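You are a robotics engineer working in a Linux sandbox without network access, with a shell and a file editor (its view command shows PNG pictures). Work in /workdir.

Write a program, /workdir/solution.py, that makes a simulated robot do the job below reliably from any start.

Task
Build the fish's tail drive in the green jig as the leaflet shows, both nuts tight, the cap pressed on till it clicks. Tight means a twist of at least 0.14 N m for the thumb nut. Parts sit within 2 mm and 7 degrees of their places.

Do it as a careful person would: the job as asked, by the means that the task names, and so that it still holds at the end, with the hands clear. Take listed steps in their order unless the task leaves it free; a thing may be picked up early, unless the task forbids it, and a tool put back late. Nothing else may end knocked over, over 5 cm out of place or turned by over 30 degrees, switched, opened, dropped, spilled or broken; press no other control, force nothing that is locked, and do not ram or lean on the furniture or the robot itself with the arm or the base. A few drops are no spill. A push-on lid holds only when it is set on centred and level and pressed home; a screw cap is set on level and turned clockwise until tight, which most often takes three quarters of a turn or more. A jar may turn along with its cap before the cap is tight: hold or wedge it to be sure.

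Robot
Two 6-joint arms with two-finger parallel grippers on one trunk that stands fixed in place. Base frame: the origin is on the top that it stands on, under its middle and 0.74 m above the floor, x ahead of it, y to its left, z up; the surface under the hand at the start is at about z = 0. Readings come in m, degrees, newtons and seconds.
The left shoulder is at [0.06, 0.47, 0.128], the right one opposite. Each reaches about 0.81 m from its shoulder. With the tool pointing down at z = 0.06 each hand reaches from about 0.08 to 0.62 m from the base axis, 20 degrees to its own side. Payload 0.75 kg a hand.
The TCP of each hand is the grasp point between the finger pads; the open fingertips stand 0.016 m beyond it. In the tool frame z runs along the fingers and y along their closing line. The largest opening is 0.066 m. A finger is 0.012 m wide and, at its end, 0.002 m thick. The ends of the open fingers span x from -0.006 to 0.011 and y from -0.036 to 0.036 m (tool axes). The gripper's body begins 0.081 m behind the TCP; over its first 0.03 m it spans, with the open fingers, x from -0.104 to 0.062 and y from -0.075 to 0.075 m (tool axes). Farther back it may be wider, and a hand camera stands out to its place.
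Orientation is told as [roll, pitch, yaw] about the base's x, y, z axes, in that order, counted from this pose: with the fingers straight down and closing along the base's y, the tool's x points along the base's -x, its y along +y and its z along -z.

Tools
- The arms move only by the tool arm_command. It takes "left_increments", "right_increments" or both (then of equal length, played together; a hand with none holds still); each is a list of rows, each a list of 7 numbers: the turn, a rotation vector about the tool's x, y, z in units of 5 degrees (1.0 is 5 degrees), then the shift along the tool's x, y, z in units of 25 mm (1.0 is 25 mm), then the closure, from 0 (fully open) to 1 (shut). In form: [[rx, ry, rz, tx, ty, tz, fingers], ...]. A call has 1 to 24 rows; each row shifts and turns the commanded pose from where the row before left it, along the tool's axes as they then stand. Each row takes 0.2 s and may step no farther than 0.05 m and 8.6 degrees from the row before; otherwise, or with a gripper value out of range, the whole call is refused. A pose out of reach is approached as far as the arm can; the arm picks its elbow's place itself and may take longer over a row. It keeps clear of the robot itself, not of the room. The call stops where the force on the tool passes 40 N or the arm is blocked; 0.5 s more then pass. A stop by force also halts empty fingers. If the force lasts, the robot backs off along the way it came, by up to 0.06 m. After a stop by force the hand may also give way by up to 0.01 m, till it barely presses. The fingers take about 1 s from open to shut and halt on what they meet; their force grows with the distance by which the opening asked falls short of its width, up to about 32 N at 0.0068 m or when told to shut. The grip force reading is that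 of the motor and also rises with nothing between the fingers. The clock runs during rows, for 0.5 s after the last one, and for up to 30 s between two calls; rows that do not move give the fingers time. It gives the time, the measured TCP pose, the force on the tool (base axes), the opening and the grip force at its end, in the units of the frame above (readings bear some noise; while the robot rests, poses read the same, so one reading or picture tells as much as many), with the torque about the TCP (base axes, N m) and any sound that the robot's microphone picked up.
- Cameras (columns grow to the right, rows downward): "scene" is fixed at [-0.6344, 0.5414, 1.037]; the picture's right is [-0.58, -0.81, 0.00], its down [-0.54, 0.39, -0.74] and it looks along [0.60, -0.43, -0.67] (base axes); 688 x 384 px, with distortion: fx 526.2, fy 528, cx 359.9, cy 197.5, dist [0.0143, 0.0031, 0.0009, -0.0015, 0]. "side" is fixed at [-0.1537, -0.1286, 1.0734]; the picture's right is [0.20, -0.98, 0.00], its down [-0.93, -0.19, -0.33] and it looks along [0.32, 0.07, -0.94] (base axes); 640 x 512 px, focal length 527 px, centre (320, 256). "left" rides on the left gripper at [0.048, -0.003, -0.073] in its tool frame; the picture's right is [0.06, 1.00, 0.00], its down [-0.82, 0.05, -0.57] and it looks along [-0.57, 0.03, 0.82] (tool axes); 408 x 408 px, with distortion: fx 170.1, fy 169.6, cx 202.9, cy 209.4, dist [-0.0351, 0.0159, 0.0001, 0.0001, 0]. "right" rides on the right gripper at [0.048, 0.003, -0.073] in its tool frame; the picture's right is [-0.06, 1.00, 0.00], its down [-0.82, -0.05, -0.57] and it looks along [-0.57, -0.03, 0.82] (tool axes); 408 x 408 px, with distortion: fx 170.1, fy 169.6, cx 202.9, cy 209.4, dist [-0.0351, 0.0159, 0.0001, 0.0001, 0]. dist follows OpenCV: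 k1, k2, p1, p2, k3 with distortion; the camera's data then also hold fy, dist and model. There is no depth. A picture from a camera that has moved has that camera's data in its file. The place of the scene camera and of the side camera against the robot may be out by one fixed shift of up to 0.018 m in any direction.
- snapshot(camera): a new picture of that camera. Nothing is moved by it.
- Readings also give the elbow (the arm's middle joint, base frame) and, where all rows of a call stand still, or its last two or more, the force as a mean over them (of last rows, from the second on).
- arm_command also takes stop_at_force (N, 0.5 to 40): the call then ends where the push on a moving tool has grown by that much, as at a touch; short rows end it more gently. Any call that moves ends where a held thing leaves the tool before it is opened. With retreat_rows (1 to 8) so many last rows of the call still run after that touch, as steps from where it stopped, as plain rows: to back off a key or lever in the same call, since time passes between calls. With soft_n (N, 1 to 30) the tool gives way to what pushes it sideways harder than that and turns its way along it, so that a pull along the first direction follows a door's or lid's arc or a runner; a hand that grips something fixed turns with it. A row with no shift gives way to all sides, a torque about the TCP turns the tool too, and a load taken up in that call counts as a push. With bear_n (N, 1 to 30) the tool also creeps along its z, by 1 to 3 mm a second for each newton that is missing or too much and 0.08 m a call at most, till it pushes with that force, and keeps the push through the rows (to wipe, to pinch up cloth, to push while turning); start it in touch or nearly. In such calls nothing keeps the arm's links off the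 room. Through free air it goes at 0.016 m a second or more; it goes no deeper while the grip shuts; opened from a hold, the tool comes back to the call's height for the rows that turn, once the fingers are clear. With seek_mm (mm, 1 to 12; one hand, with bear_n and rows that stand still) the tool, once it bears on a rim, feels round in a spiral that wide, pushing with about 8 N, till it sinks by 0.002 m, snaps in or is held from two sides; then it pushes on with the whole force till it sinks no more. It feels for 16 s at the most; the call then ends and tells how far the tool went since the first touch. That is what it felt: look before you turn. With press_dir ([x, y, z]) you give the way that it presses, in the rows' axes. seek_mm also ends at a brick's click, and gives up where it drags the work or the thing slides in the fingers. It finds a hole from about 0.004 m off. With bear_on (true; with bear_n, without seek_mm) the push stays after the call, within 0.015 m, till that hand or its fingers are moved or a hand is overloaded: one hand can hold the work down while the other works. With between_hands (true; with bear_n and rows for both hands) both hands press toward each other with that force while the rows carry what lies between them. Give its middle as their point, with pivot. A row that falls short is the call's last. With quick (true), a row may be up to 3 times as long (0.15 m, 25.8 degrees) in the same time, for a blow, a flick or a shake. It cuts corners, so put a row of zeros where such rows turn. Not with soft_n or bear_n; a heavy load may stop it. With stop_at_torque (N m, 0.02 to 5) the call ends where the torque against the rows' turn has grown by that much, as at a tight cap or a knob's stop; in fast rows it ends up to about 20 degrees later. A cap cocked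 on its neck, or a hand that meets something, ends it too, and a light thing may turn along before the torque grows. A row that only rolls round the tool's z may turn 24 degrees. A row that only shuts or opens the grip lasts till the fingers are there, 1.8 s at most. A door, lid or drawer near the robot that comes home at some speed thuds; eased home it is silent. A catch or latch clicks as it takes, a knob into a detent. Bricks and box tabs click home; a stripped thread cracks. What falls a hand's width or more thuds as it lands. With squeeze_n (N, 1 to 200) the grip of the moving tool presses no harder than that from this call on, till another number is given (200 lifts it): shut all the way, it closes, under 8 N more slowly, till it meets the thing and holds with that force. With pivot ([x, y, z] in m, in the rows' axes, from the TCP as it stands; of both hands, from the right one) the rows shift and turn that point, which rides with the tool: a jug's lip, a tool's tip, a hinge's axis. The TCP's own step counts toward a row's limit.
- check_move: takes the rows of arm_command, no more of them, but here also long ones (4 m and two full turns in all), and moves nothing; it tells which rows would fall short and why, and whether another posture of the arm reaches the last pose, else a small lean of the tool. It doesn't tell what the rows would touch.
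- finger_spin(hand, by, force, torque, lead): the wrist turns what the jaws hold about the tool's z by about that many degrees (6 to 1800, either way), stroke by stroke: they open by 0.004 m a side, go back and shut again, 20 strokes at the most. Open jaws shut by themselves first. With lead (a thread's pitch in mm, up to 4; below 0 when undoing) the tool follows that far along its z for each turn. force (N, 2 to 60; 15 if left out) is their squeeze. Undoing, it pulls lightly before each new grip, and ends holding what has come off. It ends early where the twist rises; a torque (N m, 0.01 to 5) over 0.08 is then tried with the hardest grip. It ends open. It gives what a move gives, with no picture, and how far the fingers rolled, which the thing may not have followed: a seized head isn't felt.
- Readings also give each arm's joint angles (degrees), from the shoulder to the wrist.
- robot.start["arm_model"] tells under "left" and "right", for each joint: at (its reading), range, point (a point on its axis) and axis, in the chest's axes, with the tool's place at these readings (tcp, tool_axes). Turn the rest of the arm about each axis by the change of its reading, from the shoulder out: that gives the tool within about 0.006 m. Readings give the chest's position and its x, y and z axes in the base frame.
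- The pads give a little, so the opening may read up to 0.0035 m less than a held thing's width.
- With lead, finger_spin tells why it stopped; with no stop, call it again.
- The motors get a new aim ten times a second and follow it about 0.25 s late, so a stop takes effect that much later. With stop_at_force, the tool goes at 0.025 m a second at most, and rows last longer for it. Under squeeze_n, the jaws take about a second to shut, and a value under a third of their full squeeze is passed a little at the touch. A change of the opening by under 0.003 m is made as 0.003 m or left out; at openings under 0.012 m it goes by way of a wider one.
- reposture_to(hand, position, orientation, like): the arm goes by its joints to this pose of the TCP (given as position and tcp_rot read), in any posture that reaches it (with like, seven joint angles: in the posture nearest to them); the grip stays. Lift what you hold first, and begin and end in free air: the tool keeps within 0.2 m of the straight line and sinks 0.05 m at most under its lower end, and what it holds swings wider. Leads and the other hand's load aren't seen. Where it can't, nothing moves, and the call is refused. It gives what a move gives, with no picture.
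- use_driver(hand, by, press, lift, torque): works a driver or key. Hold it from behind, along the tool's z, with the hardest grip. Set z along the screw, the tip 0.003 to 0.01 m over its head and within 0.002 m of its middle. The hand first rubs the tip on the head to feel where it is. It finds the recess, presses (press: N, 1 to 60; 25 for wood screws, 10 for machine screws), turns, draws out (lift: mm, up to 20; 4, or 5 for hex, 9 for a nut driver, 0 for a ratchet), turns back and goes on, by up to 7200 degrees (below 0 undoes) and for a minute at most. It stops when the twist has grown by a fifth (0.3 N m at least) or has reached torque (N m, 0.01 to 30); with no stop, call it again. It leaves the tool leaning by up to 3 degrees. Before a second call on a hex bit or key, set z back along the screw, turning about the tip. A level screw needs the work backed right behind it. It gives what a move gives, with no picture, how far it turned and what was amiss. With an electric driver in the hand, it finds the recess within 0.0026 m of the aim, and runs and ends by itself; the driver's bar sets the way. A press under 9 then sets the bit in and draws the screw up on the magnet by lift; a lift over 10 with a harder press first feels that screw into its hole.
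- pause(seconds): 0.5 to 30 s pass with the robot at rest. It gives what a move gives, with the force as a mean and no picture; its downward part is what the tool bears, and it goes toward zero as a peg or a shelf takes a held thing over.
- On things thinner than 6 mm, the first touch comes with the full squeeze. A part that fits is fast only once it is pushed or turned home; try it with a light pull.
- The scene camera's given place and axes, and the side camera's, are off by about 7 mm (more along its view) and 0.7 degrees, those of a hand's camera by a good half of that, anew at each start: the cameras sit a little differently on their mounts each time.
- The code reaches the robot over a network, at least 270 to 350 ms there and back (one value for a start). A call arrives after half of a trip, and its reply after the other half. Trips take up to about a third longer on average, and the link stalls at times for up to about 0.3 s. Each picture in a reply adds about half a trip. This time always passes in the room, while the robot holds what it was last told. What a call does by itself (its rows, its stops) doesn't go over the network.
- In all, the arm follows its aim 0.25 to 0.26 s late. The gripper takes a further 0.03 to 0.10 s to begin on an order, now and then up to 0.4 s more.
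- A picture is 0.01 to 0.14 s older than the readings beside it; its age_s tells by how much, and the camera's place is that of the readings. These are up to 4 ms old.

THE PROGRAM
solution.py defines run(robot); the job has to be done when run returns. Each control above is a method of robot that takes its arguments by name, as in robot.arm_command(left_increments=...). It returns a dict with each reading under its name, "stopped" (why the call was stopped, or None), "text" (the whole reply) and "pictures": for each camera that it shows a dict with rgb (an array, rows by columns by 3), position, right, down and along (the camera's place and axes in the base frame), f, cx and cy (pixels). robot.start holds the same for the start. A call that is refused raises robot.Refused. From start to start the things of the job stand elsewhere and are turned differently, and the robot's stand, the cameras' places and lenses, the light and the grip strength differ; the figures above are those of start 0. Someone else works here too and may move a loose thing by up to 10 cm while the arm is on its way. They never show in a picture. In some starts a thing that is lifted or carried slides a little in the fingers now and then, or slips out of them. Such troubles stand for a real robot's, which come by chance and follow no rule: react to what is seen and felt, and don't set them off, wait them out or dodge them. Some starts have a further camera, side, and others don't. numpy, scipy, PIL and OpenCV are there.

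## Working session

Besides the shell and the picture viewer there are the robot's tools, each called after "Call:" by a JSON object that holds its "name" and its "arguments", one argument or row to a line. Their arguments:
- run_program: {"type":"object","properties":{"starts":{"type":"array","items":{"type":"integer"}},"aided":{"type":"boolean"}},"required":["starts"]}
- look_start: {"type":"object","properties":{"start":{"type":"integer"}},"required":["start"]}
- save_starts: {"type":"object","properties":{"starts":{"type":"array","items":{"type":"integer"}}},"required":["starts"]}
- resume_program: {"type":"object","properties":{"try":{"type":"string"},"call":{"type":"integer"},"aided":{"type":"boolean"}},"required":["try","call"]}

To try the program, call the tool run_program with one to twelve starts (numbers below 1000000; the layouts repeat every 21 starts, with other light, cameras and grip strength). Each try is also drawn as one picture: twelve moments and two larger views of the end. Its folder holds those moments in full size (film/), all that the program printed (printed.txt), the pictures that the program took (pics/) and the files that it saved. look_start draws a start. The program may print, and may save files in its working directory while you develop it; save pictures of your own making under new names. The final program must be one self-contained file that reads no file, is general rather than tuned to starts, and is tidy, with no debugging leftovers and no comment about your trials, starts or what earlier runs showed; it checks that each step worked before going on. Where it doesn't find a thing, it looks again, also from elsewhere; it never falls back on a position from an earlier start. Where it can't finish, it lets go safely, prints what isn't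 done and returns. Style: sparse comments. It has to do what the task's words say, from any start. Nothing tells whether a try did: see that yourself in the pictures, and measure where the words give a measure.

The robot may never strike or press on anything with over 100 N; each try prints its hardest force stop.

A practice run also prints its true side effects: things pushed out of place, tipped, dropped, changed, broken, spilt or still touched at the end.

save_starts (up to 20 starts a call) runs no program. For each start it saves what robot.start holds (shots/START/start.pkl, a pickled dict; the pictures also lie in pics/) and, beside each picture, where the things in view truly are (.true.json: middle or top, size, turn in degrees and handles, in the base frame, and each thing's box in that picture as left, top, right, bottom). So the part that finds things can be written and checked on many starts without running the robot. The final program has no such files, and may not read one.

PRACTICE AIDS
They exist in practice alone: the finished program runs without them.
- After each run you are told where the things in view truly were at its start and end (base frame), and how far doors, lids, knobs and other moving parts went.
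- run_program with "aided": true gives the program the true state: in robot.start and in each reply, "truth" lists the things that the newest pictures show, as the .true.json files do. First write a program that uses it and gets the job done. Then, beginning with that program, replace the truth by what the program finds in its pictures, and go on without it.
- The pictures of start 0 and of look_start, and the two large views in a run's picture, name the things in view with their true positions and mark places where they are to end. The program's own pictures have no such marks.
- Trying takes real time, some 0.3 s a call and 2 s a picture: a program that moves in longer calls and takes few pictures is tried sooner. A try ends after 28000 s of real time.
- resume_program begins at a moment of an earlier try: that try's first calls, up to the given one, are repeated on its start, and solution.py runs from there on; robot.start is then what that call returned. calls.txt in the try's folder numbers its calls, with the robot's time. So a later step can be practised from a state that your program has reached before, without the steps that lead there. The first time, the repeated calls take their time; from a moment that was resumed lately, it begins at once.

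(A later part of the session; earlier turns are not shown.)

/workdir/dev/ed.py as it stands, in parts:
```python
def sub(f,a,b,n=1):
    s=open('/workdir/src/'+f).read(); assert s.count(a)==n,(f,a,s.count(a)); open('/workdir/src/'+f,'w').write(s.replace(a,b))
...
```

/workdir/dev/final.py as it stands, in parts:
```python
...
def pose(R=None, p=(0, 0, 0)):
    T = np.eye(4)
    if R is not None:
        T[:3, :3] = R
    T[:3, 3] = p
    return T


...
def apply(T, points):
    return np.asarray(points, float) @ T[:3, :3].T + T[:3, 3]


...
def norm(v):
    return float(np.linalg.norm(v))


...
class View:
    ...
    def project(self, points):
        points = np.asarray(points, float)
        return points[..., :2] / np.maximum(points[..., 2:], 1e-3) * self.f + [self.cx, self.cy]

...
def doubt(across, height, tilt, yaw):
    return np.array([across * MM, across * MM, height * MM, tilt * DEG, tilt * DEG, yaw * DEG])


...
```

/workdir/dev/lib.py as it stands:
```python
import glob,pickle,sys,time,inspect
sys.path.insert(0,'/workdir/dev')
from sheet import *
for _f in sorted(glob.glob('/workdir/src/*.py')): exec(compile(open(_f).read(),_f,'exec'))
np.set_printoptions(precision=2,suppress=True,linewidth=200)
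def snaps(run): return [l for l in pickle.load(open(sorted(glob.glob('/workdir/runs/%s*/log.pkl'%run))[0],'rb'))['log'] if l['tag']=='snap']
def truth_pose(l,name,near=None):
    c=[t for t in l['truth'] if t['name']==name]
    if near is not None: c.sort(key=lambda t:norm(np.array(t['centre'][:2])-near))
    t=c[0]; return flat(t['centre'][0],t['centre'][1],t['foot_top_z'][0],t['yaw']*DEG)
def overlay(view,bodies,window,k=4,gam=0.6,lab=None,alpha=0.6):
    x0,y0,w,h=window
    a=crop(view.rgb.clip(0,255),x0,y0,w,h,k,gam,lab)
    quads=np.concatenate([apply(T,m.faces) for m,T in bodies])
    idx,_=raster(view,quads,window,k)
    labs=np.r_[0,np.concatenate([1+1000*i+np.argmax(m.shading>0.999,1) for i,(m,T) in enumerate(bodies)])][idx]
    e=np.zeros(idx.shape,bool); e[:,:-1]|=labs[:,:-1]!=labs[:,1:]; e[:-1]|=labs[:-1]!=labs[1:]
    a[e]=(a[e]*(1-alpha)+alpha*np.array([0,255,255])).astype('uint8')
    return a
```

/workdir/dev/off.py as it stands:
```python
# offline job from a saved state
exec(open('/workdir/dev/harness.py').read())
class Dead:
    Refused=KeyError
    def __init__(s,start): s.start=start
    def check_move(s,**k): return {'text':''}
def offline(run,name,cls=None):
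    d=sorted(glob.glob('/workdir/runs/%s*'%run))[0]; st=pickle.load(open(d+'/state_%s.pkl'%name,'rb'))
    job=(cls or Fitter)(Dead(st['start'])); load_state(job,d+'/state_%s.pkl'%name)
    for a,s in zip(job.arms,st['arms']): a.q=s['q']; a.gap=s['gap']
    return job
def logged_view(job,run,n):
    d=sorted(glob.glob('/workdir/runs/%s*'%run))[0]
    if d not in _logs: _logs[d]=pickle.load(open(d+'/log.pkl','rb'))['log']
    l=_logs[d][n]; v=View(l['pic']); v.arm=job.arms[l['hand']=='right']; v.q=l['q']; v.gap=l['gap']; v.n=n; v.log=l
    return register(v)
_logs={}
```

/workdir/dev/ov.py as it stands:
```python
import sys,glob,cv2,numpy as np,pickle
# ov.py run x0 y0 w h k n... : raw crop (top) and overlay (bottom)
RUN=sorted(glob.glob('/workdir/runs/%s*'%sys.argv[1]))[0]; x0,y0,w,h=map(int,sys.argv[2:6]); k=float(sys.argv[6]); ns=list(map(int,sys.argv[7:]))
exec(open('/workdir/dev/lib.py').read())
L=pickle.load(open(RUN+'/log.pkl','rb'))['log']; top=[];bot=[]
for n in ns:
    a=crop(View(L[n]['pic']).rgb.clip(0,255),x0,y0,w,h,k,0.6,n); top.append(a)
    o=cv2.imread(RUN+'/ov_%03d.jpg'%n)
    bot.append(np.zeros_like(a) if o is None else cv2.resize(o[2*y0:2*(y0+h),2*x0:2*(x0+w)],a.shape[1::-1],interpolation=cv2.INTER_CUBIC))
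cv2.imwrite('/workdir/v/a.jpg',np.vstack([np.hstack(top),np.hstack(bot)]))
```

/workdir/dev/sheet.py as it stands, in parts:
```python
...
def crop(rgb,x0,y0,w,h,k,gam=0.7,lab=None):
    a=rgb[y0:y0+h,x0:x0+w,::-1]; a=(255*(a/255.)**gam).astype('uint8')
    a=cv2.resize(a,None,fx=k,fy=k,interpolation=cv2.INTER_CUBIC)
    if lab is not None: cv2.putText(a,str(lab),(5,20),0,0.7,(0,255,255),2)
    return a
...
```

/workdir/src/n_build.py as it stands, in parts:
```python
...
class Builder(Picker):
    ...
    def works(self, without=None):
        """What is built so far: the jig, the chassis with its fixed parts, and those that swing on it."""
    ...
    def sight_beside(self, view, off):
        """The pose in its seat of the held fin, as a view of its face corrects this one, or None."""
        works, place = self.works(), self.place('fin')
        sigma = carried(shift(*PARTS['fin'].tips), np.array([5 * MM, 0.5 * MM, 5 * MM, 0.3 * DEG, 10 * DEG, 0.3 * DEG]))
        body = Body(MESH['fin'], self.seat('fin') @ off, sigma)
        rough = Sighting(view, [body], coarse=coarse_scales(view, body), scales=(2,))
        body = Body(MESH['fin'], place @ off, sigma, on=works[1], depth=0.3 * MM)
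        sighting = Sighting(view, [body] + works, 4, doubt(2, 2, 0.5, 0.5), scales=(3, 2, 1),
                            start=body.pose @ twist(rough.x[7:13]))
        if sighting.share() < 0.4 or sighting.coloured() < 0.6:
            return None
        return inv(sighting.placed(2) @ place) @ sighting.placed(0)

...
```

Call:
{"name": "resume_program", "arguments": {
  "try": "070_start280",
  "call": 738,
  "aided": true
}}

```text
start 280: the program ran to its end; ended at 1674 s after 55 calls; force stops 0; side effects: none; picture: runs/073_start280/film.png
truly, at the start (base frame, m): drive chassis middle [0.067, 0.201, 0.024], turned 91.0 degrees; drive motor middle [0.162, 0.193, 0.008], turned -61.0 degrees; crown gear middle [0.076, 0.066, 0.008], turned -150.0 degrees; middle gear middle [0.168, 0.317, 0.008], turned 74.0 degrees; sector gear middle [0.148, 0.112, 0.017], turned -108.0 degrees; gear bridge middle [0.026, -0.281, 0.015], turned -92.0 degrees; fin arm middle [0.009, -0.116, 0.011], turned -93.0 degrees; tail fin middle [0.359, -0.245, 0.095], turned 32.0 degrees; thumb nut middle [0.202, -0.334, 0.008], turned -97.0 degrees; thumb nut middle [0.268, -0.046, 0.008], turned 72.0 degrees; shaft cap middle [0.301, -0.382, 0.007], turned -116.0 degrees; fin stand middle [0.359, -0.245, 0.012], turned -58.0 degrees; leaflet middle [0.468, 0.1, 0.133], turned -78.0 degrees; bridge rest middle [0.026, -0.284, 0.006], turned -92.0 degrees
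truly, at the end (base frame, m): drive chassis middle [0.165, -0.05, 0.034], turned -90.0 degrees; drive motor middle [0.166, -0.009, 0.022], turned -91.0 degrees; crown gear middle [0.165, -0.038, 0.022], turned 139.0 degrees; middle gear middle [0.165, -0.058, 0.03], turned 45.0 degrees; sector gear middle [0.164, -0.083, 0.046], turned -89.0 degrees; gear bridge middle [0.165, -0.05, 0.042], turned -90.0 degrees; fin arm middle [0.164, -0.085, 0.058], turned -89.0 degrees; tail fin middle [0.164, -0.085, 0.137], turned 91.0 degrees; thumb nut middle [0.164, -0.121, 0.053], turned -70.0 degrees; thumb nut middle [0.165, 0.021, 0.053], turned 85.0 degrees; shaft cap middle [0.164, -0.085, 0.062], turned -48.0 degrees; fin stand middle [0.357, -0.246, 0.012], turned -58.0 degrees; bridge rest middle [0.026, -0.284, 0.006], turned -92.0 degrees
the fin is not between the fingers; trying again
finished
```

```bash
cd /workdir; export OMP_NUM_THREADS=1 OPENBLAS_NUM_THREADS=1; cut -c1-220 runs/073_start280/trace.txt; N=$(grep -o "beside pic [0-9]*" runs/073_start280/trace.txt | awk '{print $3}' | head -3); python dev/ov.py 073 100 150 220 258 1.8 $N
```

```text
[739] ==== install fin t=1542 cpu 1 mem 100
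[739] plan fin cost 0.6 right yaw 0 lean 0 width 3
[743]  loose fin pic 0 share 0.72 moved [-0.8 -3.7 -1.1  0.   0.  -3.1] [ 353.5 -242.5   10.9] yaw 122.9 tilt 0.0 TRUTH [ 359. -245.] yaw 122 tilt 0 z [ 12. 177.]
[747]  loose fin NOT SEEN pic 1 TRUTH [ 359. -245.] yaw 122 tilt 0 z [ 12. 177.]
[747] PRINT the fin is not between the fingers; trying again
[748] ==== install fin t=1562 cpu 2 mem 131
[748]  EXAMINE fin
[752]  loose fin pic 2 share 0.75 moved [-0.2 -1.1  0.3  0.   0.  -0.5] [ 354.5 -242.    11.2] yaw 122.4 tilt 0.0 TRUTH [ 359. -245.] yaw 122 tilt 0 z [ 12. 177.]
[752] plan fin cost 0.6 right yaw 180 lean 0 width 3
[756]  loose fin pic 3 share 0.87 moved [-0.8  1.9 -1.   0.   0.   0. ] [ 353.3 -243.8   10.2] yaw 122.4 tilt 0.0 TRUTH [ 359. -245.] yaw 122 tilt 0 z [ 12. 177.]
[760]  loose fin pic 4 share 0.80 moved [-0.5  0.4  0.2  0.   0.  -0.2] [ 353.1 -244.4   10.4] yaw 122.2 tilt 0.0 TRUTH [ 359. -245.] yaw 122 tilt 0 z [ 12. 177.]
[764]  held fin pic 5 share 0.76 change [ 1.5  0.4 -0.1  0.  -0.5 -0.2 -0.4] gap 2.1 TRUTH [ 358. -245.] yaw 122 tilt 1 z [ 35. 200.]
[768]   OFFER [0. 0.]
[772]  works fin pic 7 shares [0.68 0.84 0.84 0.83] tool [ 0.3  0.   0.3 -0.  -0.2  0.1] first [ 0.  -0.1 -0.   0.  -0.  -0.1 -0.6] off [ -0.5   0.   22.9  -0.1   0.4 180. ]
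[772]  beside pic 6 shares [0.55 0.76 0.55 0.95] col 0.89 tool [-0.2  0.1  1.6  0.2 -0.3 -0.1] from [-0.5  0.  22.9 -0.2 -0.1 -0. ] to [-0.3  0.9 27.3  0.2 -0.3  0.1] TRUE h 29 tilt 0
[772]  works fin pic 7 shares [0.7  0.84 0.85 0.82] tool [ 0.3  0.1  0.3  0.  -0.2  0.1] first [ 0.3  0.8 -0.1  0.5 -0.3 -0.2  1.9] off [ -0.6   0.2  27.2  -0.    0.5 179.8]
[773]    offset [ 0.9 17.8] xy [-0.4 -0.6] F [1.6 6.3 3.5]
[775]    offset [ 0.9 17.2] xy [-0.6 -0.6] F [-0.8  0.1 -1.5]
[777]    offset [ 0.6 17.9] xy [-0.6 -0.1] F [-0.6 -0.5 -0.3]
[780]  works fin pic 9 shares [0.66 0.79 0.81 0.56] tool [-0.2  0.   0.2  0.  -0.   0. ] first [ 0.8  0.1 -0.1  0.  -0.5  0.   1.8] off [ -1.   -1.    3.9   1.3   0.5 179.4]
[780]  beside pic 8 shares [0.57 0.77 0.65 0.83] col 0.89 tool [-0.1  0.   2.1  0.  -0.3 -0.1] from [-1.  -1.   3.9 -0.3  0.8 -0.6] to [-0.3  0.   4.2  0.1 -0.3 -0.6] TRUE h 5 tilt 0
[780]  works fin pic 9 shares [0.64 0.79 0.81 0.58] tool [-0.2  0.   0.2  0.  -0.   0. ] first [ 0.6  0.9 -0.1  0.4 -0.3  0.1  3.3] off [ -1.   -0.9   4.1   0.1   0.3 179.6]
[780]    offset [1.5 4.1] xy [-0.9 -0.9] F [ 0.5 -1.1 -2.3]
[783]  works fin pic 11 shares [0.66 0.81 0.8  0.87] tool [-0.4  0.6  0.2  0.   0.   0.1] first [-0.2 -0.  -0.2 -0.   0.2  0.   3.4] off [  -1.1   -0.6   -1.     0.1    0.1 -179.9]
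[783]  beside pic 10 shares [0.57 0.75 0.6  0.7 ] col 0.89 tool [-0.1  0.2  2.1  0.  -0.4 -0. ] from [-1.1 -0.6 -1.   0.  -0.1  0.1] to [-0.8  0.3 -1.   0.5 -0.3  0.2] TRUE h -0 tilt 0
[783]  works fin pic 11 shares [0.66 0.81 0.79 0.88] tool [-0.3  0.6  0.2  0.   0.   0.1] first [-0.2  0.8 -0.1  0.4  0.2 -0.   4. ] off [  -0.5   -0.5   -1.2    0.9    0.2 -179.8]
[783]    offset [ 0.8 -0.8] xy [-0.5 -0.5] F [1.  2.3 1.2]
[783]   LET GO swing 1.2
[792]  seated fin pic 12 shares [0.85 0.74 0.87 0.  ] tool [ 0.  -1.5  0.5 -0.6 -0.2  0. ] col 0.97 off [ -0.4  -0.6  -1.5  -1.    0.  179.2] TRUTH [164. -85.] yaw 181 tilt 0 z [ 55. 220.]
[792]  CHECK fin 0.0 TRUTH [164. -85.] yaw 181 tilt 0 z [ 55. 220.]
[792] STATE fin call 792 t=1666
[792] END ok
```

View /workdir/v/a.jpg

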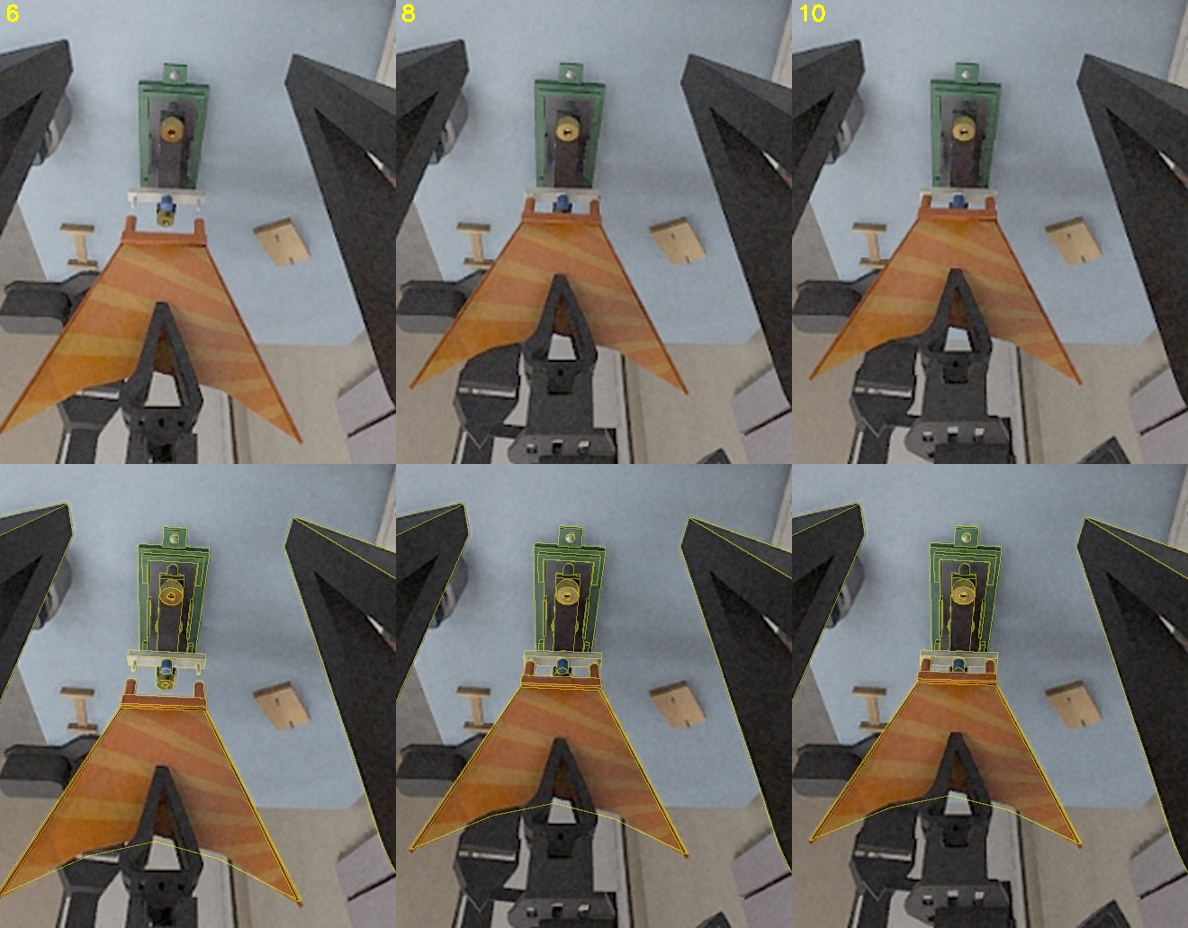

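```bash
cd /workdir; export OMP_NUM_THREADS=1 OPENBLAS_NUM_THREADS=1; cat > /tmp/e.py <<'EOF'
exec(open('/workdir/dev/ed.py').read())
sub('n_build.py','''np.array([5 * MM, 0.5 * MM, 5 * MM, 0.3 * DEG, 10 * DEG, 0.3 * DEG]))''','''doubt(5, 5, 10, 0.05) * [1, 0.02, 1, 0.005, 1, 1])''')
sub('n_build.py','on=works[1], depth=0.3 * MM)','on=works[1])')
EOF
python /tmp/e.py; awk '/install nut 1/,/tighten nut 1/' runs/072_start283/trace.txt | grep "loose\|held\|HUNTED\|BERTH" | cut -c1-170;  awk '/install nut 2/,/END/' runs/072_start283/trace.txt | grep "loose\|held\|HUNTED\|BERTH\|seated" | cut -c1-170 | sed -n 14,26p; awk '/install nut 1/,/install arm/' runs/072_start287/trace.txt | grep "loose\|held\|HUNTED\|BERTH\|PRINT" | cut -c1-170
python - <<'EOF'
import sys,glob,cv2,pickle
exec(open('/workdir/dev/off.py').read())
job=offline('072_start283','tight1'); out=[]
for n in (100,101,105,106,107,111,123,124):
    v=logged_view(job,'072_start283',n); t=min([t for t in v.log['truth'] if t['name']=='thumb nut'],key=lambda t:norm(np.array(t['centre'])-v.pose[:3,3]))
    u=v.project(apply(inv(v.pose),t['centre'])).astype(int); out.append(crop(v.rgb.clip(0,255),u[0]-40,u[1]-40,80,80,4,0.6,n))
cv2.imwrite('/workdir/v/a.jpg',np.vstack([np.hstack(out[:4]),np.hstack(out[4:])]))
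EOF
```

```text
[474]  loose nut 1 pic 81 share 0.78 moved [ 0.5  1.2 -0.1  0.   0.   1. ] [ 148.3 -177.5   -0.1] yaw 1.0 tilt 0.0 TRUTH [ 146. -179.] yaw 49 tilt 0 z [ 0. 16.]
[478]  loose nut 1 pic 82 share 0.72 moved [-0.3 -0.6  0.5  0.   0.   0.7] [ 148.  -178.1    0.5] yaw 1.7 tilt 0.0 TRUTH [ 146. -179.] yaw 49 tilt 0 z [ 0. 16.]
[480]  loose nut 1 pic 83 share 0.77 moved [ 0.2  0.3  0.3  0.   0.  -0.3] [ 148.2 -177.8    0.8] yaw 1.4 tilt 0.0 TRUTH [ 146. -179.] yaw 49 tilt 0 z [ 0. 16.]
[484]  held nut 1 pic 84 share 0.82 change [-0.   0.1 -0.   0.2  0.7 -0.6 -0.3] gap 19.9 TRUTH [ 146. -179.] yaw 49 tilt 0 z [24. 40.]
[499]  HUNTED nut 1 [ 300.4 -118.8    0. ] yaw 0.0 tilt 0.0 TRUTH [ 300. -120.] yaw -90 tilt 90 z [-4. 23.]
[503]  loose nut 1 pic 87 share 0.57 moved [   8.9   -1.8   10.4 -126.6    1.9  125.9] [ 309.3 -120.6   10.4] yaw 178.1 tilt 90.3 TRUTH [ 300. -120.] yaw -90 tilt 90 z [-
[509]  loose nut 1 pic 88 share 0.67 moved [ 0.7 -1.3 -1.1 -1.2  0.6 -0.3] [ 310.4 -119.3    9.7] yaw 179.3 tilt 90.9 TRUTH [ 300. -120.] yaw -90 tilt 90 z [-4. 23.]
[513]  loose nut 1 pic 89 share 0.41 moved [ 0.   0.3 -0.6  0.8  1.1 -0.2] [ 311.  -119.7    9.7] yaw 178.5 tilt 91.9 TRUTH [ 300. -120.] yaw -90 tilt 90 z [-4. 23.]
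[517]  held nut 1 pic 90 share 0.55 change [ 1.2  0.1  0.1  0.  -1.  -0.1 -0.5] gap 18.5 TRUTH [ 299. -120.] yaw -92 tilt 90 z [21. 48.]
[517]   BERTH [249.2  27.3   2.2] yaw 102.1 tilt 14.9 cpu 0
[531]  loose nut 1 pic 91 share 0.77 moved [  -3.2   -1.5   -0.4   -0.    -0.  -102.3] [251.3  24.5  -0.4] yaw -0.2 tilt 0.0 TRUTH [248.  25.] yaw 148 tilt 0 z [ 0. 16.]
[536]  loose nut 1 pic 92 share 0.85 moved [-0.   0.5 -0.1  0.   0.  -2.4] [251.3  25.   -0.5] yaw -2.5 tilt 0.0 TRUTH [248.  25.] yaw 148 tilt 0 z [ 0. 16.]
[540]  loose nut 1 pic 93 share 0.76 moved [ 0.3 -0.3 -0.2  0.   0.   0.4] [251.6  24.7  -0.6] yaw -2.1 tilt 0.0 TRUTH [248.  25.] yaw 148 tilt 0 z [ 0. 16.]
[544]  held nut 1 pic 94 share 0.79 change [-0.   0.1 -0.1 -0.1 -0.1 -0.7  0.7] gap 19.9 TRUTH [248.  26.] yaw 149 tilt 0 z [24. 40.]
[810]  HUNTED nut 2 [256.8 -89.4   0. ] yaw 0.0 tilt 0.0 TRUTH [256. -91.] yaw -8 tilt 180 z [ 0. 16.]
[814]  loose nut 2 pic 123 share 0.65 moved [ 0.8 -1.9 -1.5  0.   0.  -0.6] [257.7 -91.3  -1.5] yaw -0.6 tilt 0.0 TRUTH [256. -91.] yaw -8 tilt 180 z [ 0. 16.]
[819]  loose nut 2 pic 124 share 0.53 moved [-0.2  0.3 -0.8  0.   0.   0.1] [257.4 -91.   -2.4] yaw -0.5 tilt 0.0 TRUTH [256. -91.] yaw -8 tilt 180 z [ 0. 16.]
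[823]  loose nut 2 pic 125 share 0.39 moved [ 0.   0.5 -1.3  0.   0.   0.9] [257.5 -90.6  -3.7] yaw 0.4 tilt 0.0 TRUTH [256. -91.] yaw -8 tilt 180 z [ 0. 16.]
[825]  loose nut 2 pic 126 share 0.35 moved [ 0.5  0.5 -0.7  0.   0.   0.1] [258.  -90.1  -4.5] yaw 0.5 tilt 0.0 TRUTH [256. -91.] yaw -8 tilt 180 z [ 0. 16.]
[829]  held nut 2 pic 127 share 0.56 change [ 0.8  0.8  0.9  0.4 -0.5  0.1  2.5] gap 18.5 TRUTH [257. -90.] yaw 2 tilt 180 z [23. 40.]
[843]  seated nut 2 pic 130 shares [-0.05  0.79  0.79  0.79] tool [ 0.2  0.2  0.6  0.  -0.2  0.1] col 0.67 off [  0.1   0.   -0.1   0.2   0.3 120.1] TRUTH [165. -71.] yaw
[847]  seated nut 2 pic 131 shares [0.52 0.74 0.75 0.53] tool [-1.4  0.1  0.5  0.3  0.5  0.1] col 0.76 off [ -0.1  -0.1  -2.9  -0.6  -0.3 121.5] TRUTH [165. -71.] yaw 21 
[851]  seated nut 2 pic 132 shares [0.57 0.61 0.83 0.58] tool [-0.9  0.2  1.7  0.4 -0.   0.3] col 0.81 off [ 0.2 -0.  -4.3 -0.3 -0.3 -1.5] TRUTH [165. -71.] yaw 21 tilt 1
[862]  seated nut 2 pic 133 shares [0.55 0.62 0.82 0.55] tool [-0.5  0.6  1.1  0.5 -0.   0.3] col 0.81 off [ 0.  -0.2 -4.1 -0.1 -0.5 -0.5] TRUTH [164. -70.] yaw 22 tilt 1
[872]  seated nut 2 pic 134 shares [0.62 0.63 0.84 0.56] tool [-0.5  0.4  0.9  0.4 -0.1  0.1] col 0.83 off [ 0.1 -0.2 -3.9 -0.4 -0.5  0. ] TRUTH [164. -70.] yaw 22 tilt 1
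[1250]  seated nut 2 pic 135 shares [0.51 0.68 0.83 0.57] tool [-0.4  0.3  1.4  0.2 -0.2  0.1] col 0.81 off [ 0.3  0.2 -4.7 -0.7  0.1 -1.5] TRUTH [166. -71.] yaw -133 til
[1255]  seated nut 2 pic 136 shares [0.51 0.68 0.84 0.59] tool [-0.9  0.3  1.5  0.3  0.1  0.2] col 0.82 off [ 0.3  0.1 -4.6 -0.5  0.1 -1.2] TRUTH [166. -71.] yaw -133 til
[470]  loose nut 1 pic 80 share 0.63 moved [ 0.2  0.8 -0.7  0.   0.  -3.9] [66.  76.3 -0.7] yaw -3.9 tilt 0.0 TRUTH [63. 74.] yaw 82 tilt 0 z [ 0. 16.]
[474]  loose nut 1 pic 81 share 0.57 moved [ 0.3 -0.4 -0.8  0.   0.  -0.3] [66.3 75.8 -1.5] yaw -4.2 tilt 0.0 TRUTH [63. 74.] yaw 82 tilt 0 z [ 0. 16.]
[476]  loose nut 1 pic 82 share 0.54 moved [-0.3  0.  -0.   0.   0.  -3.2] [65.9 75.9 -1.6] yaw -7.4 tilt 0.0 TRUTH [63. 74.] yaw 82 tilt 0 z [ 0. 16.]
[478]  loose nut 1 pic 83 share 0.59 moved [ 0.1 -0.8 -0.3  0.   0.  -2.2] [66.  75.1 -1.9] yaw -9.5 tilt 0.0 TRUTH [63. 74.] yaw 82 tilt 0 z [ 0. 16.]
[482]  held nut 1 pic 84 share 0.70 change [ 0.   0.  -0.5 -0.3 -0.   0.3  1. ] gap 18.5 TRUTH [61. 74.] yaw 77 tilt 1 z [24. 40.]
[491] PRINT toppled; trying again
[496]  HUNTED nut 1 [ 61.9 132.6   0. ] yaw 0.0 tilt 0.0 TRUTH [ 59. 133.] yaw 54 tilt 90 z [-4. 23.]
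[496] PRINT the nut 1 fell beside its seat; trying again
[501]  loose nut 1 pic 87 share 0.14 moved [ -7.6   6.2  10.6  20.5  87.5 -20.9] [ 54.2 138.8  10.6] yaw -26.4 tilt 89.2 TRUTH [ 59. 133.] yaw 54 tilt 90 z [-4. 23.]
[508]  loose nut 1 pic 88 share 0.37 moved [ 1.7  0.4  0.9  9.2  0.3 -0.1] [ 55.2 138.8   8.9] yaw -35.6 tilt 89.5 TRUTH [ 59. 133.] yaw 54 tilt 90 z [-4. 23.]
[512]  loose nut 1 pic 89 share 0.52 moved [ 0.9  0.3 -0.3  0.3 -0.7  0.9] [ 55.2 139.2   8. ] yaw -35.9 tilt 88.8 TRUTH [ 59. 133.] yaw 54 tilt 90 z [-4. 23.]
[516]  held nut 1 pic 90 share 0.59 change [ 0.   0.  -0.1  0.1 -0.4 -0.8  1.4] gap 18.7 TRUTH [ 58. 131.] yaw 55 tilt 90 z [20. 47.]
[516]   BERTH [301.7 229.    1.8] yaw 15.7 tilt 12.4 cpu 0
[523] PRINT the nut 1 has to be taken anew; trying again
[529]  loose nut 1 pic 91 share 0.78 moved [ -1.4  -2.3   0.2   0.    0.  -14.5] [301.  226.4   0.2] yaw 1.2 tilt 0.0 TRUTH [298. 225.] yaw 151 tilt 0 z [ 0. 16.]
[534]  loose nut 1 pic 92 share 0.80 moved [ 0.1  0.3  0.1  0.   0.  -0.2] [301.1 226.7   0.3] yaw 1.0 tilt 0.0 TRUTH [298. 225.] yaw 151 tilt 0 z [ 0. 16.]
[538]  loose nut 1 pic 93 share 0.67 moved [-0.   0.   0.3  0.   0.  -1.2] [301.  226.8   0.5] yaw -0.2 tilt 0.0 TRUTH [298. 225.] yaw 151 tilt 0 z [ 0. 16.]
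[542]  held nut 1 pic 94 share 0.66 change [ 0.2 -0.1  0.1 -0.4 -0.5  0.4  0.1] gap 19.8 TRUTH [298. 224.] yaw 151 tilt 0 z [24. 40.]
[744]  loose nut 2 pic 100 share 0.86 moved [ 2.2 -0.1  0.4  0.   0.   0.8] [ -16.8 -308.     0.4] yaw 0.8 tilt 0.0 TRUTH [ -19. -309.] yaw -3 tilt 0 z [ 0. 16.]
[748]  loose nut 2 pic 101 share 0.80 moved [ 0.2  0.1  0.2  0.   0.  -0.4] [ -16.6 -307.8    0.7] yaw 0.5 tilt 0.0 TRUTH [ -19. -309.] yaw -3 tilt 0 z [ 0. 16.]
[752]  held nut 2 pic 102 share 0.86 change [ 0.3  0.1  0.1  0.4 -0.6 -0.6 -0.6] gap 19.6 TRUTH [ -19. -308.] yaw -3 tilt 0 z [23. 40.]
[764] PRINT toppled; trying again
[792]  HUNTED nut 2 [ 67.8 221.2   0. ] yaw 0.0 tilt 0.0 TRUTH [ 65. 221.] yaw 13 tilt 90 z [-4. 23.]
[792] PRINT the nut 2 fell beside its seat; trying again
[799]  loose nut 2 pic 115 share 0.10 moved [ -6.7  -3.6  10.5 -27.9  84.6  28.4] [ 61.1 217.6  10.5] yaw 36.1 tilt 87.9 TRUTH [ 65. 221.] yaw 13 tilt 90 z [-4. 23.]
[806]  loose nut 2 NOT SEEN pic 116 TRUTH [ 65. 221.] yaw 13 tilt 90 z [-4. 23.]
[811]  HUNTED nut 2 [ 66.7 220.7   0. ] yaw 0.0 tilt 0.0 TRUTH [ 65. 221.] yaw 13 tilt 90 z [-4. 23.]
[815]  loose nut 2 pic 119 share 0.06 moved [  5.7  -5.2  10.5 -97.   46.3  96.9] [ 72.5 215.5  10.5] yaw 129.1 tilt 90.1 TRUTH [ 65. 221.] yaw 13 tilt 90 z [-4. 23.]
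[823]  loose nut 2 pic 120 share 0.11 moved [ 0.2  1.3  1.   6.7 -2.2  0.1] [ 70.9 215.4  10.3] yaw 122.5 tilt 88.0 TRUTH [ 65. 221.] yaw 13 tilt 90 z [-4. 23.]
[827]  loose nut 2 pic 121 share 0.20 moved [ 0.4 -0.1  1.6  1.  -0.9  0.1] [ 70.1 216.8  10. ] yaw 121.5 tilt 87.1 TRUTH [ 65. 221.] yaw 13 tilt 90 z [-4. 23.]
[829]  loose nut 2 pic 122 share 0.26 moved [ 0.1  0.   1.1  0.6 -0.4  0.6] [ 69.5 217.7  10. ] yaw 120.9 tilt 86.8 TRUTH [ 65. 221.] yaw 13 tilt 90 z [-4. 23.]
[831]  loose nut 2 pic 123 share 0.20 moved [-0.9  0.   1.2  2.1  0.9  0.2] [ 68.9 218.7  11. ] yaw 118.8 tilt 87.7 TRUTH [ 65. 221.] yaw 13 tilt 90 z [-4. 23.]
[833]  loose nut 2 pic 124 share 0.22 moved [-0.5  0.3  0.1  2.7  1.2  0.6] [ 68.6 218.6  11.5] yaw 116.2 tilt 89.0 TRUTH [ 65. 221.] yaw 13 tilt 90 z [-4. 23.]
[837]  held nut 2 pic 125 share 0.30 change [-0.6  0.1 -0.1  0.  -2.4 -0.2 -0.5] gap 18.5 TRUTH [ 66. 221.] yaw 23 tilt 90 z [20. 48.]
[837]   BERTH [300.7 228.8   2.9] yaw 17.0 tilt 19.7 cpu 1
[843] PRINT the nut 2 has to be taken anew; trying again
[849]  loose nut 2 pic 126 share 0.67 moved [ -0.9   0.7  -1.5   0.    0.  -19.7] [299.7 229.2  -1.5] yaw -2.7 tilt 0.0 TRUTH [297. 227.] yaw -123 tilt 180 z [ 0. 16.]
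[854]  loose nut 2 pic 127 share 0.14 moved [ 0.3  0.5  0.6  0.   0.  -0.8] [300.  229.7  -0.8] yaw -3.4 tilt 0.0 TRUTH [297. 227.] yaw -123 tilt 180 z [ 0. 16.]
[858]  loose nut 2 pic 128 share 0.26 moved [ 0.1 -0.4  0.   0.   0.  -0.7] [300.1 229.3  -0.8] yaw -4.1 tilt 0.0 TRUTH [297. 227.] yaw -123 tilt 180 z [ 0. 16.]
[862]  held nut 2 pic 129 share 0.24 change [ 0.2 -0.  -0.3 -1.6 -1.7  0.1 -0.8] gap 19.4 TRUTH [296. 226.] yaw -124 tilt 179 z [23. 40.]
[863]    !!  stopped in row 10 (left hand): the held thing left the tool; the commanded pose is now the measured one
[863] PRINT the left arm stopped: stopped in row 10 (left hand): the held thing left the tool; the commanded pose is now the measured one; trying again
[871]  HUNTED nut 2 [243.5 320.2   0. ] yaw 0.0 tilt 0.0 TRUTH [241. 319.] yaw -65 tilt 90 z [ 0. 19.]
[871] PRINT the nut 2 fell beside its seat; trying again
[877]  loose nut 2 pic 132 share 0.11 moved [   7.5    4.6   10.5  113.8   26.5 -111.9] [250.9 324.7  10.5] yaw -153.8 tilt 91.0 TRUTH [241. 319.] yaw -65 tilt 90 z [ 0. 
[884]  loose nut 2 pic 133 share 0.18 moved [-0.1 -0.5  0.3  2.5 -0.6  0.3] [250.4 325.1  10.6] yaw -156.4 tilt 90.4 TRUTH [241. 319.] yaw -65 tilt 90 z [ 0. 19.]
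[888]  loose nut 2 NOT SEEN pic 134 TRUTH [241. 319.] yaw -65 tilt 90 z [ 0. 19.]
[888] PRINT the nut 2 is not between the fingers; trying again
[924]  loose nut 2 pic 135 share 0.12 moved [ 0.1  0.4 -0.2 -3.2  0.4 -0.2] [250.8 324.8  10.5] yaw -153.1 tilt 90.8 TRUTH [241. 319.] yaw -65 tilt 90 z [ 0. 19.]
[932]  loose nut 2 pic 136 share 0.10 moved [ 0.1 -0.6 -0.   2.1 -0.1 -0.3] [250.6 325.4  10.5] yaw -155.2 tilt 90.6 TRUTH [241. 319.] yaw -65 tilt 90 z [ 0. 19.]
[936]  loose nut 2 pic 137 share 0.02 moved [ 0.1  0.1  0.3 -0.7 -0.1 -1.5] [250.4 325.1  10.3] yaw -154.5 tilt 90.5 TRUTH [241. 319.] yaw -65 tilt 90 z [ 0. 19.]
[940]  held nut 2 pic 138 share 0.11 change [-0.1  0.   0.3 -0.   0.5 -0.8  0.9] gap 18.7 TRUTH [242. 319.] yaw -65 tilt 90 z [25. 45.]
[940]   BERTH [305.6 230.1   2.5] yaw -166.4 tilt 17.2 cpu 1
[947] PRINT the nut 2 has to be taken anew; trying again
[953]  loose nut 2 pic 139 share 0.80 moved [ -6.4   1.8   0.1   0.    0.  165.7] [312.2 229.9   0.1] yaw -0.6 tilt 0.0 TRUTH [309. 228.] yaw -74 tilt 0 z [ 0. 16.]
[958]  loose nut 2 pic 140 share 0.56 moved [0.1 0.2 0.3 0.  0.  2.4] [312.3 230.1   0.4] yaw 1.7 tilt 0.0 TRUTH [309. 228.] yaw -74 tilt 0 z [ 0. 16.]
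[962]  loose nut 2 pic 141 share 0.39 moved [ 0.3 -0.2  0.4  0.   0.  -0.5] [312.6 229.9   0.8] yaw 1.2 tilt 0.0 TRUTH [309. 228.] yaw -74 tilt 0 z [ 0. 16.]
[966]  held nut 2 pic 142 share 0.50 change [ 0.2 -0.2  0.1 -0.9 -1.1  1.   0.1] gap 19.8 TRUTH [309. 230.] yaw -74 tilt 0 z [25. 41.]
```

View /workdir/v/a.jpg

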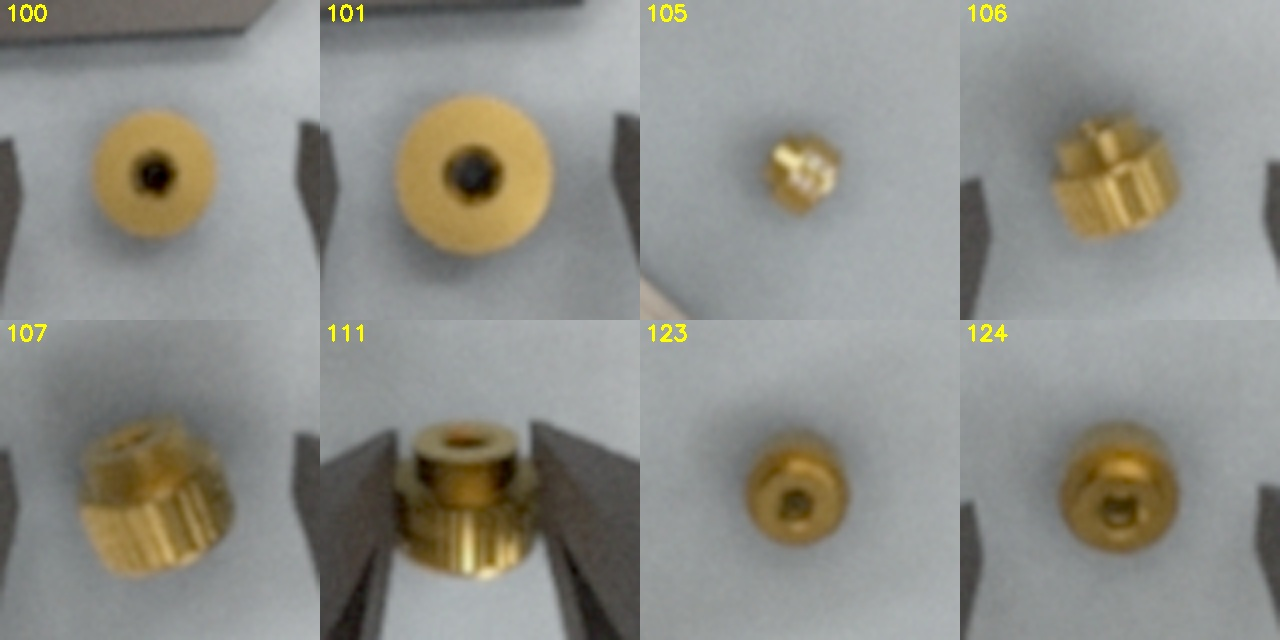

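```bash
cd /workdir; ls; ls src dev; wc -l src/*; ls runs | tail -20
```

```text
dev
pics
runs
shots
solution.py
src
start0
tab.py
v
dev:
__pycache__
an1.py
an2.py
an3.py
an4.py
an5.py
an6.py
an7.py
b1.py
b2.py
b3.py
bundle.py
c1.py
c2.py
cache_004.pkl
cache_007.pkl
cache_008_start1.pkl
cache_011_start25.pkl
cache_011_start4.pkl
cache_011_start46.pkl
cal_011_start25.pkl
cal_011_start4.pkl
cal_011_start46.pkl
crops.py
data.py
data2.py
dims.pkl
driver.py
ed.py
exp1.py
f2.py
f3.py
f_chassis.py
f_jig.py
f_small.py
fin_fit.pkl
fin_pose.pkl
final.py
finger.pkl
finger2.pkl
finstat.py
finstat2.py
g1.py
g_arm_old.py
harness.py
k1.py
k2.py
k3.py
kin.py
lib.py
lint.py
mk.py
models0.py
mos.py
mounts.pkl
moved.py
mv.py
new_arm.pkl
new_chassis.pkl
new_crown.pkl
new_middle.pkl
new_motor.pkl
new_nut.pkl
new_sector.pkl
off.py
ov.py
p1.py
p2.py
p3.py
p4.py
p5.py
p6.py
p7.py
parts0.py
plot.py
s035.py
scan1.py
scan2.py
seekbias.py
shape.py
sheet.py
src_052
src_055
src_058
src_063
src_065
src_072
stat.py
sv.py
t1.py
t10.py
t11.py
t12.py
t13.py
t14.py
t2.py
t3.py
t4.py
t5.py
t6.py
t7.py
t8.py
t9.py
t_col.py
t_col2.py
t_find1.py
t_find2.py
t_find3.py
t_plan.py
topple.py
tr.py
trace.py
u1.py
u2.py
u3.py
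u4.py
v1.py
v2.py
v3.py
why.py
x0.py

src:
a_geom.py
b_mesh.py
c_parts.py
d_fit.py
e_search.py
f_chain.py
g_arm.py
h_sight.py
i_space.py
j_survey.py
k_find.py
l_plan.py
m_pick.py
n_build.py
o_fasten.py
   100 src/a_geom.py
   117 src/b_mesh.py
   196 src/c_parts.py
   254 src/d_fit.py
   133 src/e_search.py
    78 src/f_chain.py
   227 src/g_arm.py
   207 src/h_sight.py
   144 src/i_space.py
   121 src/j_survey.py
   178 src/k_find.py
   216 src/l_plan.py
   307 src/m_pick.py
   319 src/n_build.py
   186 src/o_fasten.py
  2783 total
064_start253
064_start254
064_start255
064_start256
064_start257
064_start259
064_start261
064_start262
064_start264
065_start270
065_start278
066_start267
067_start267
068_start267
069_start267
070_start280
071_start281
072_start283
072_start287
073_start280
```

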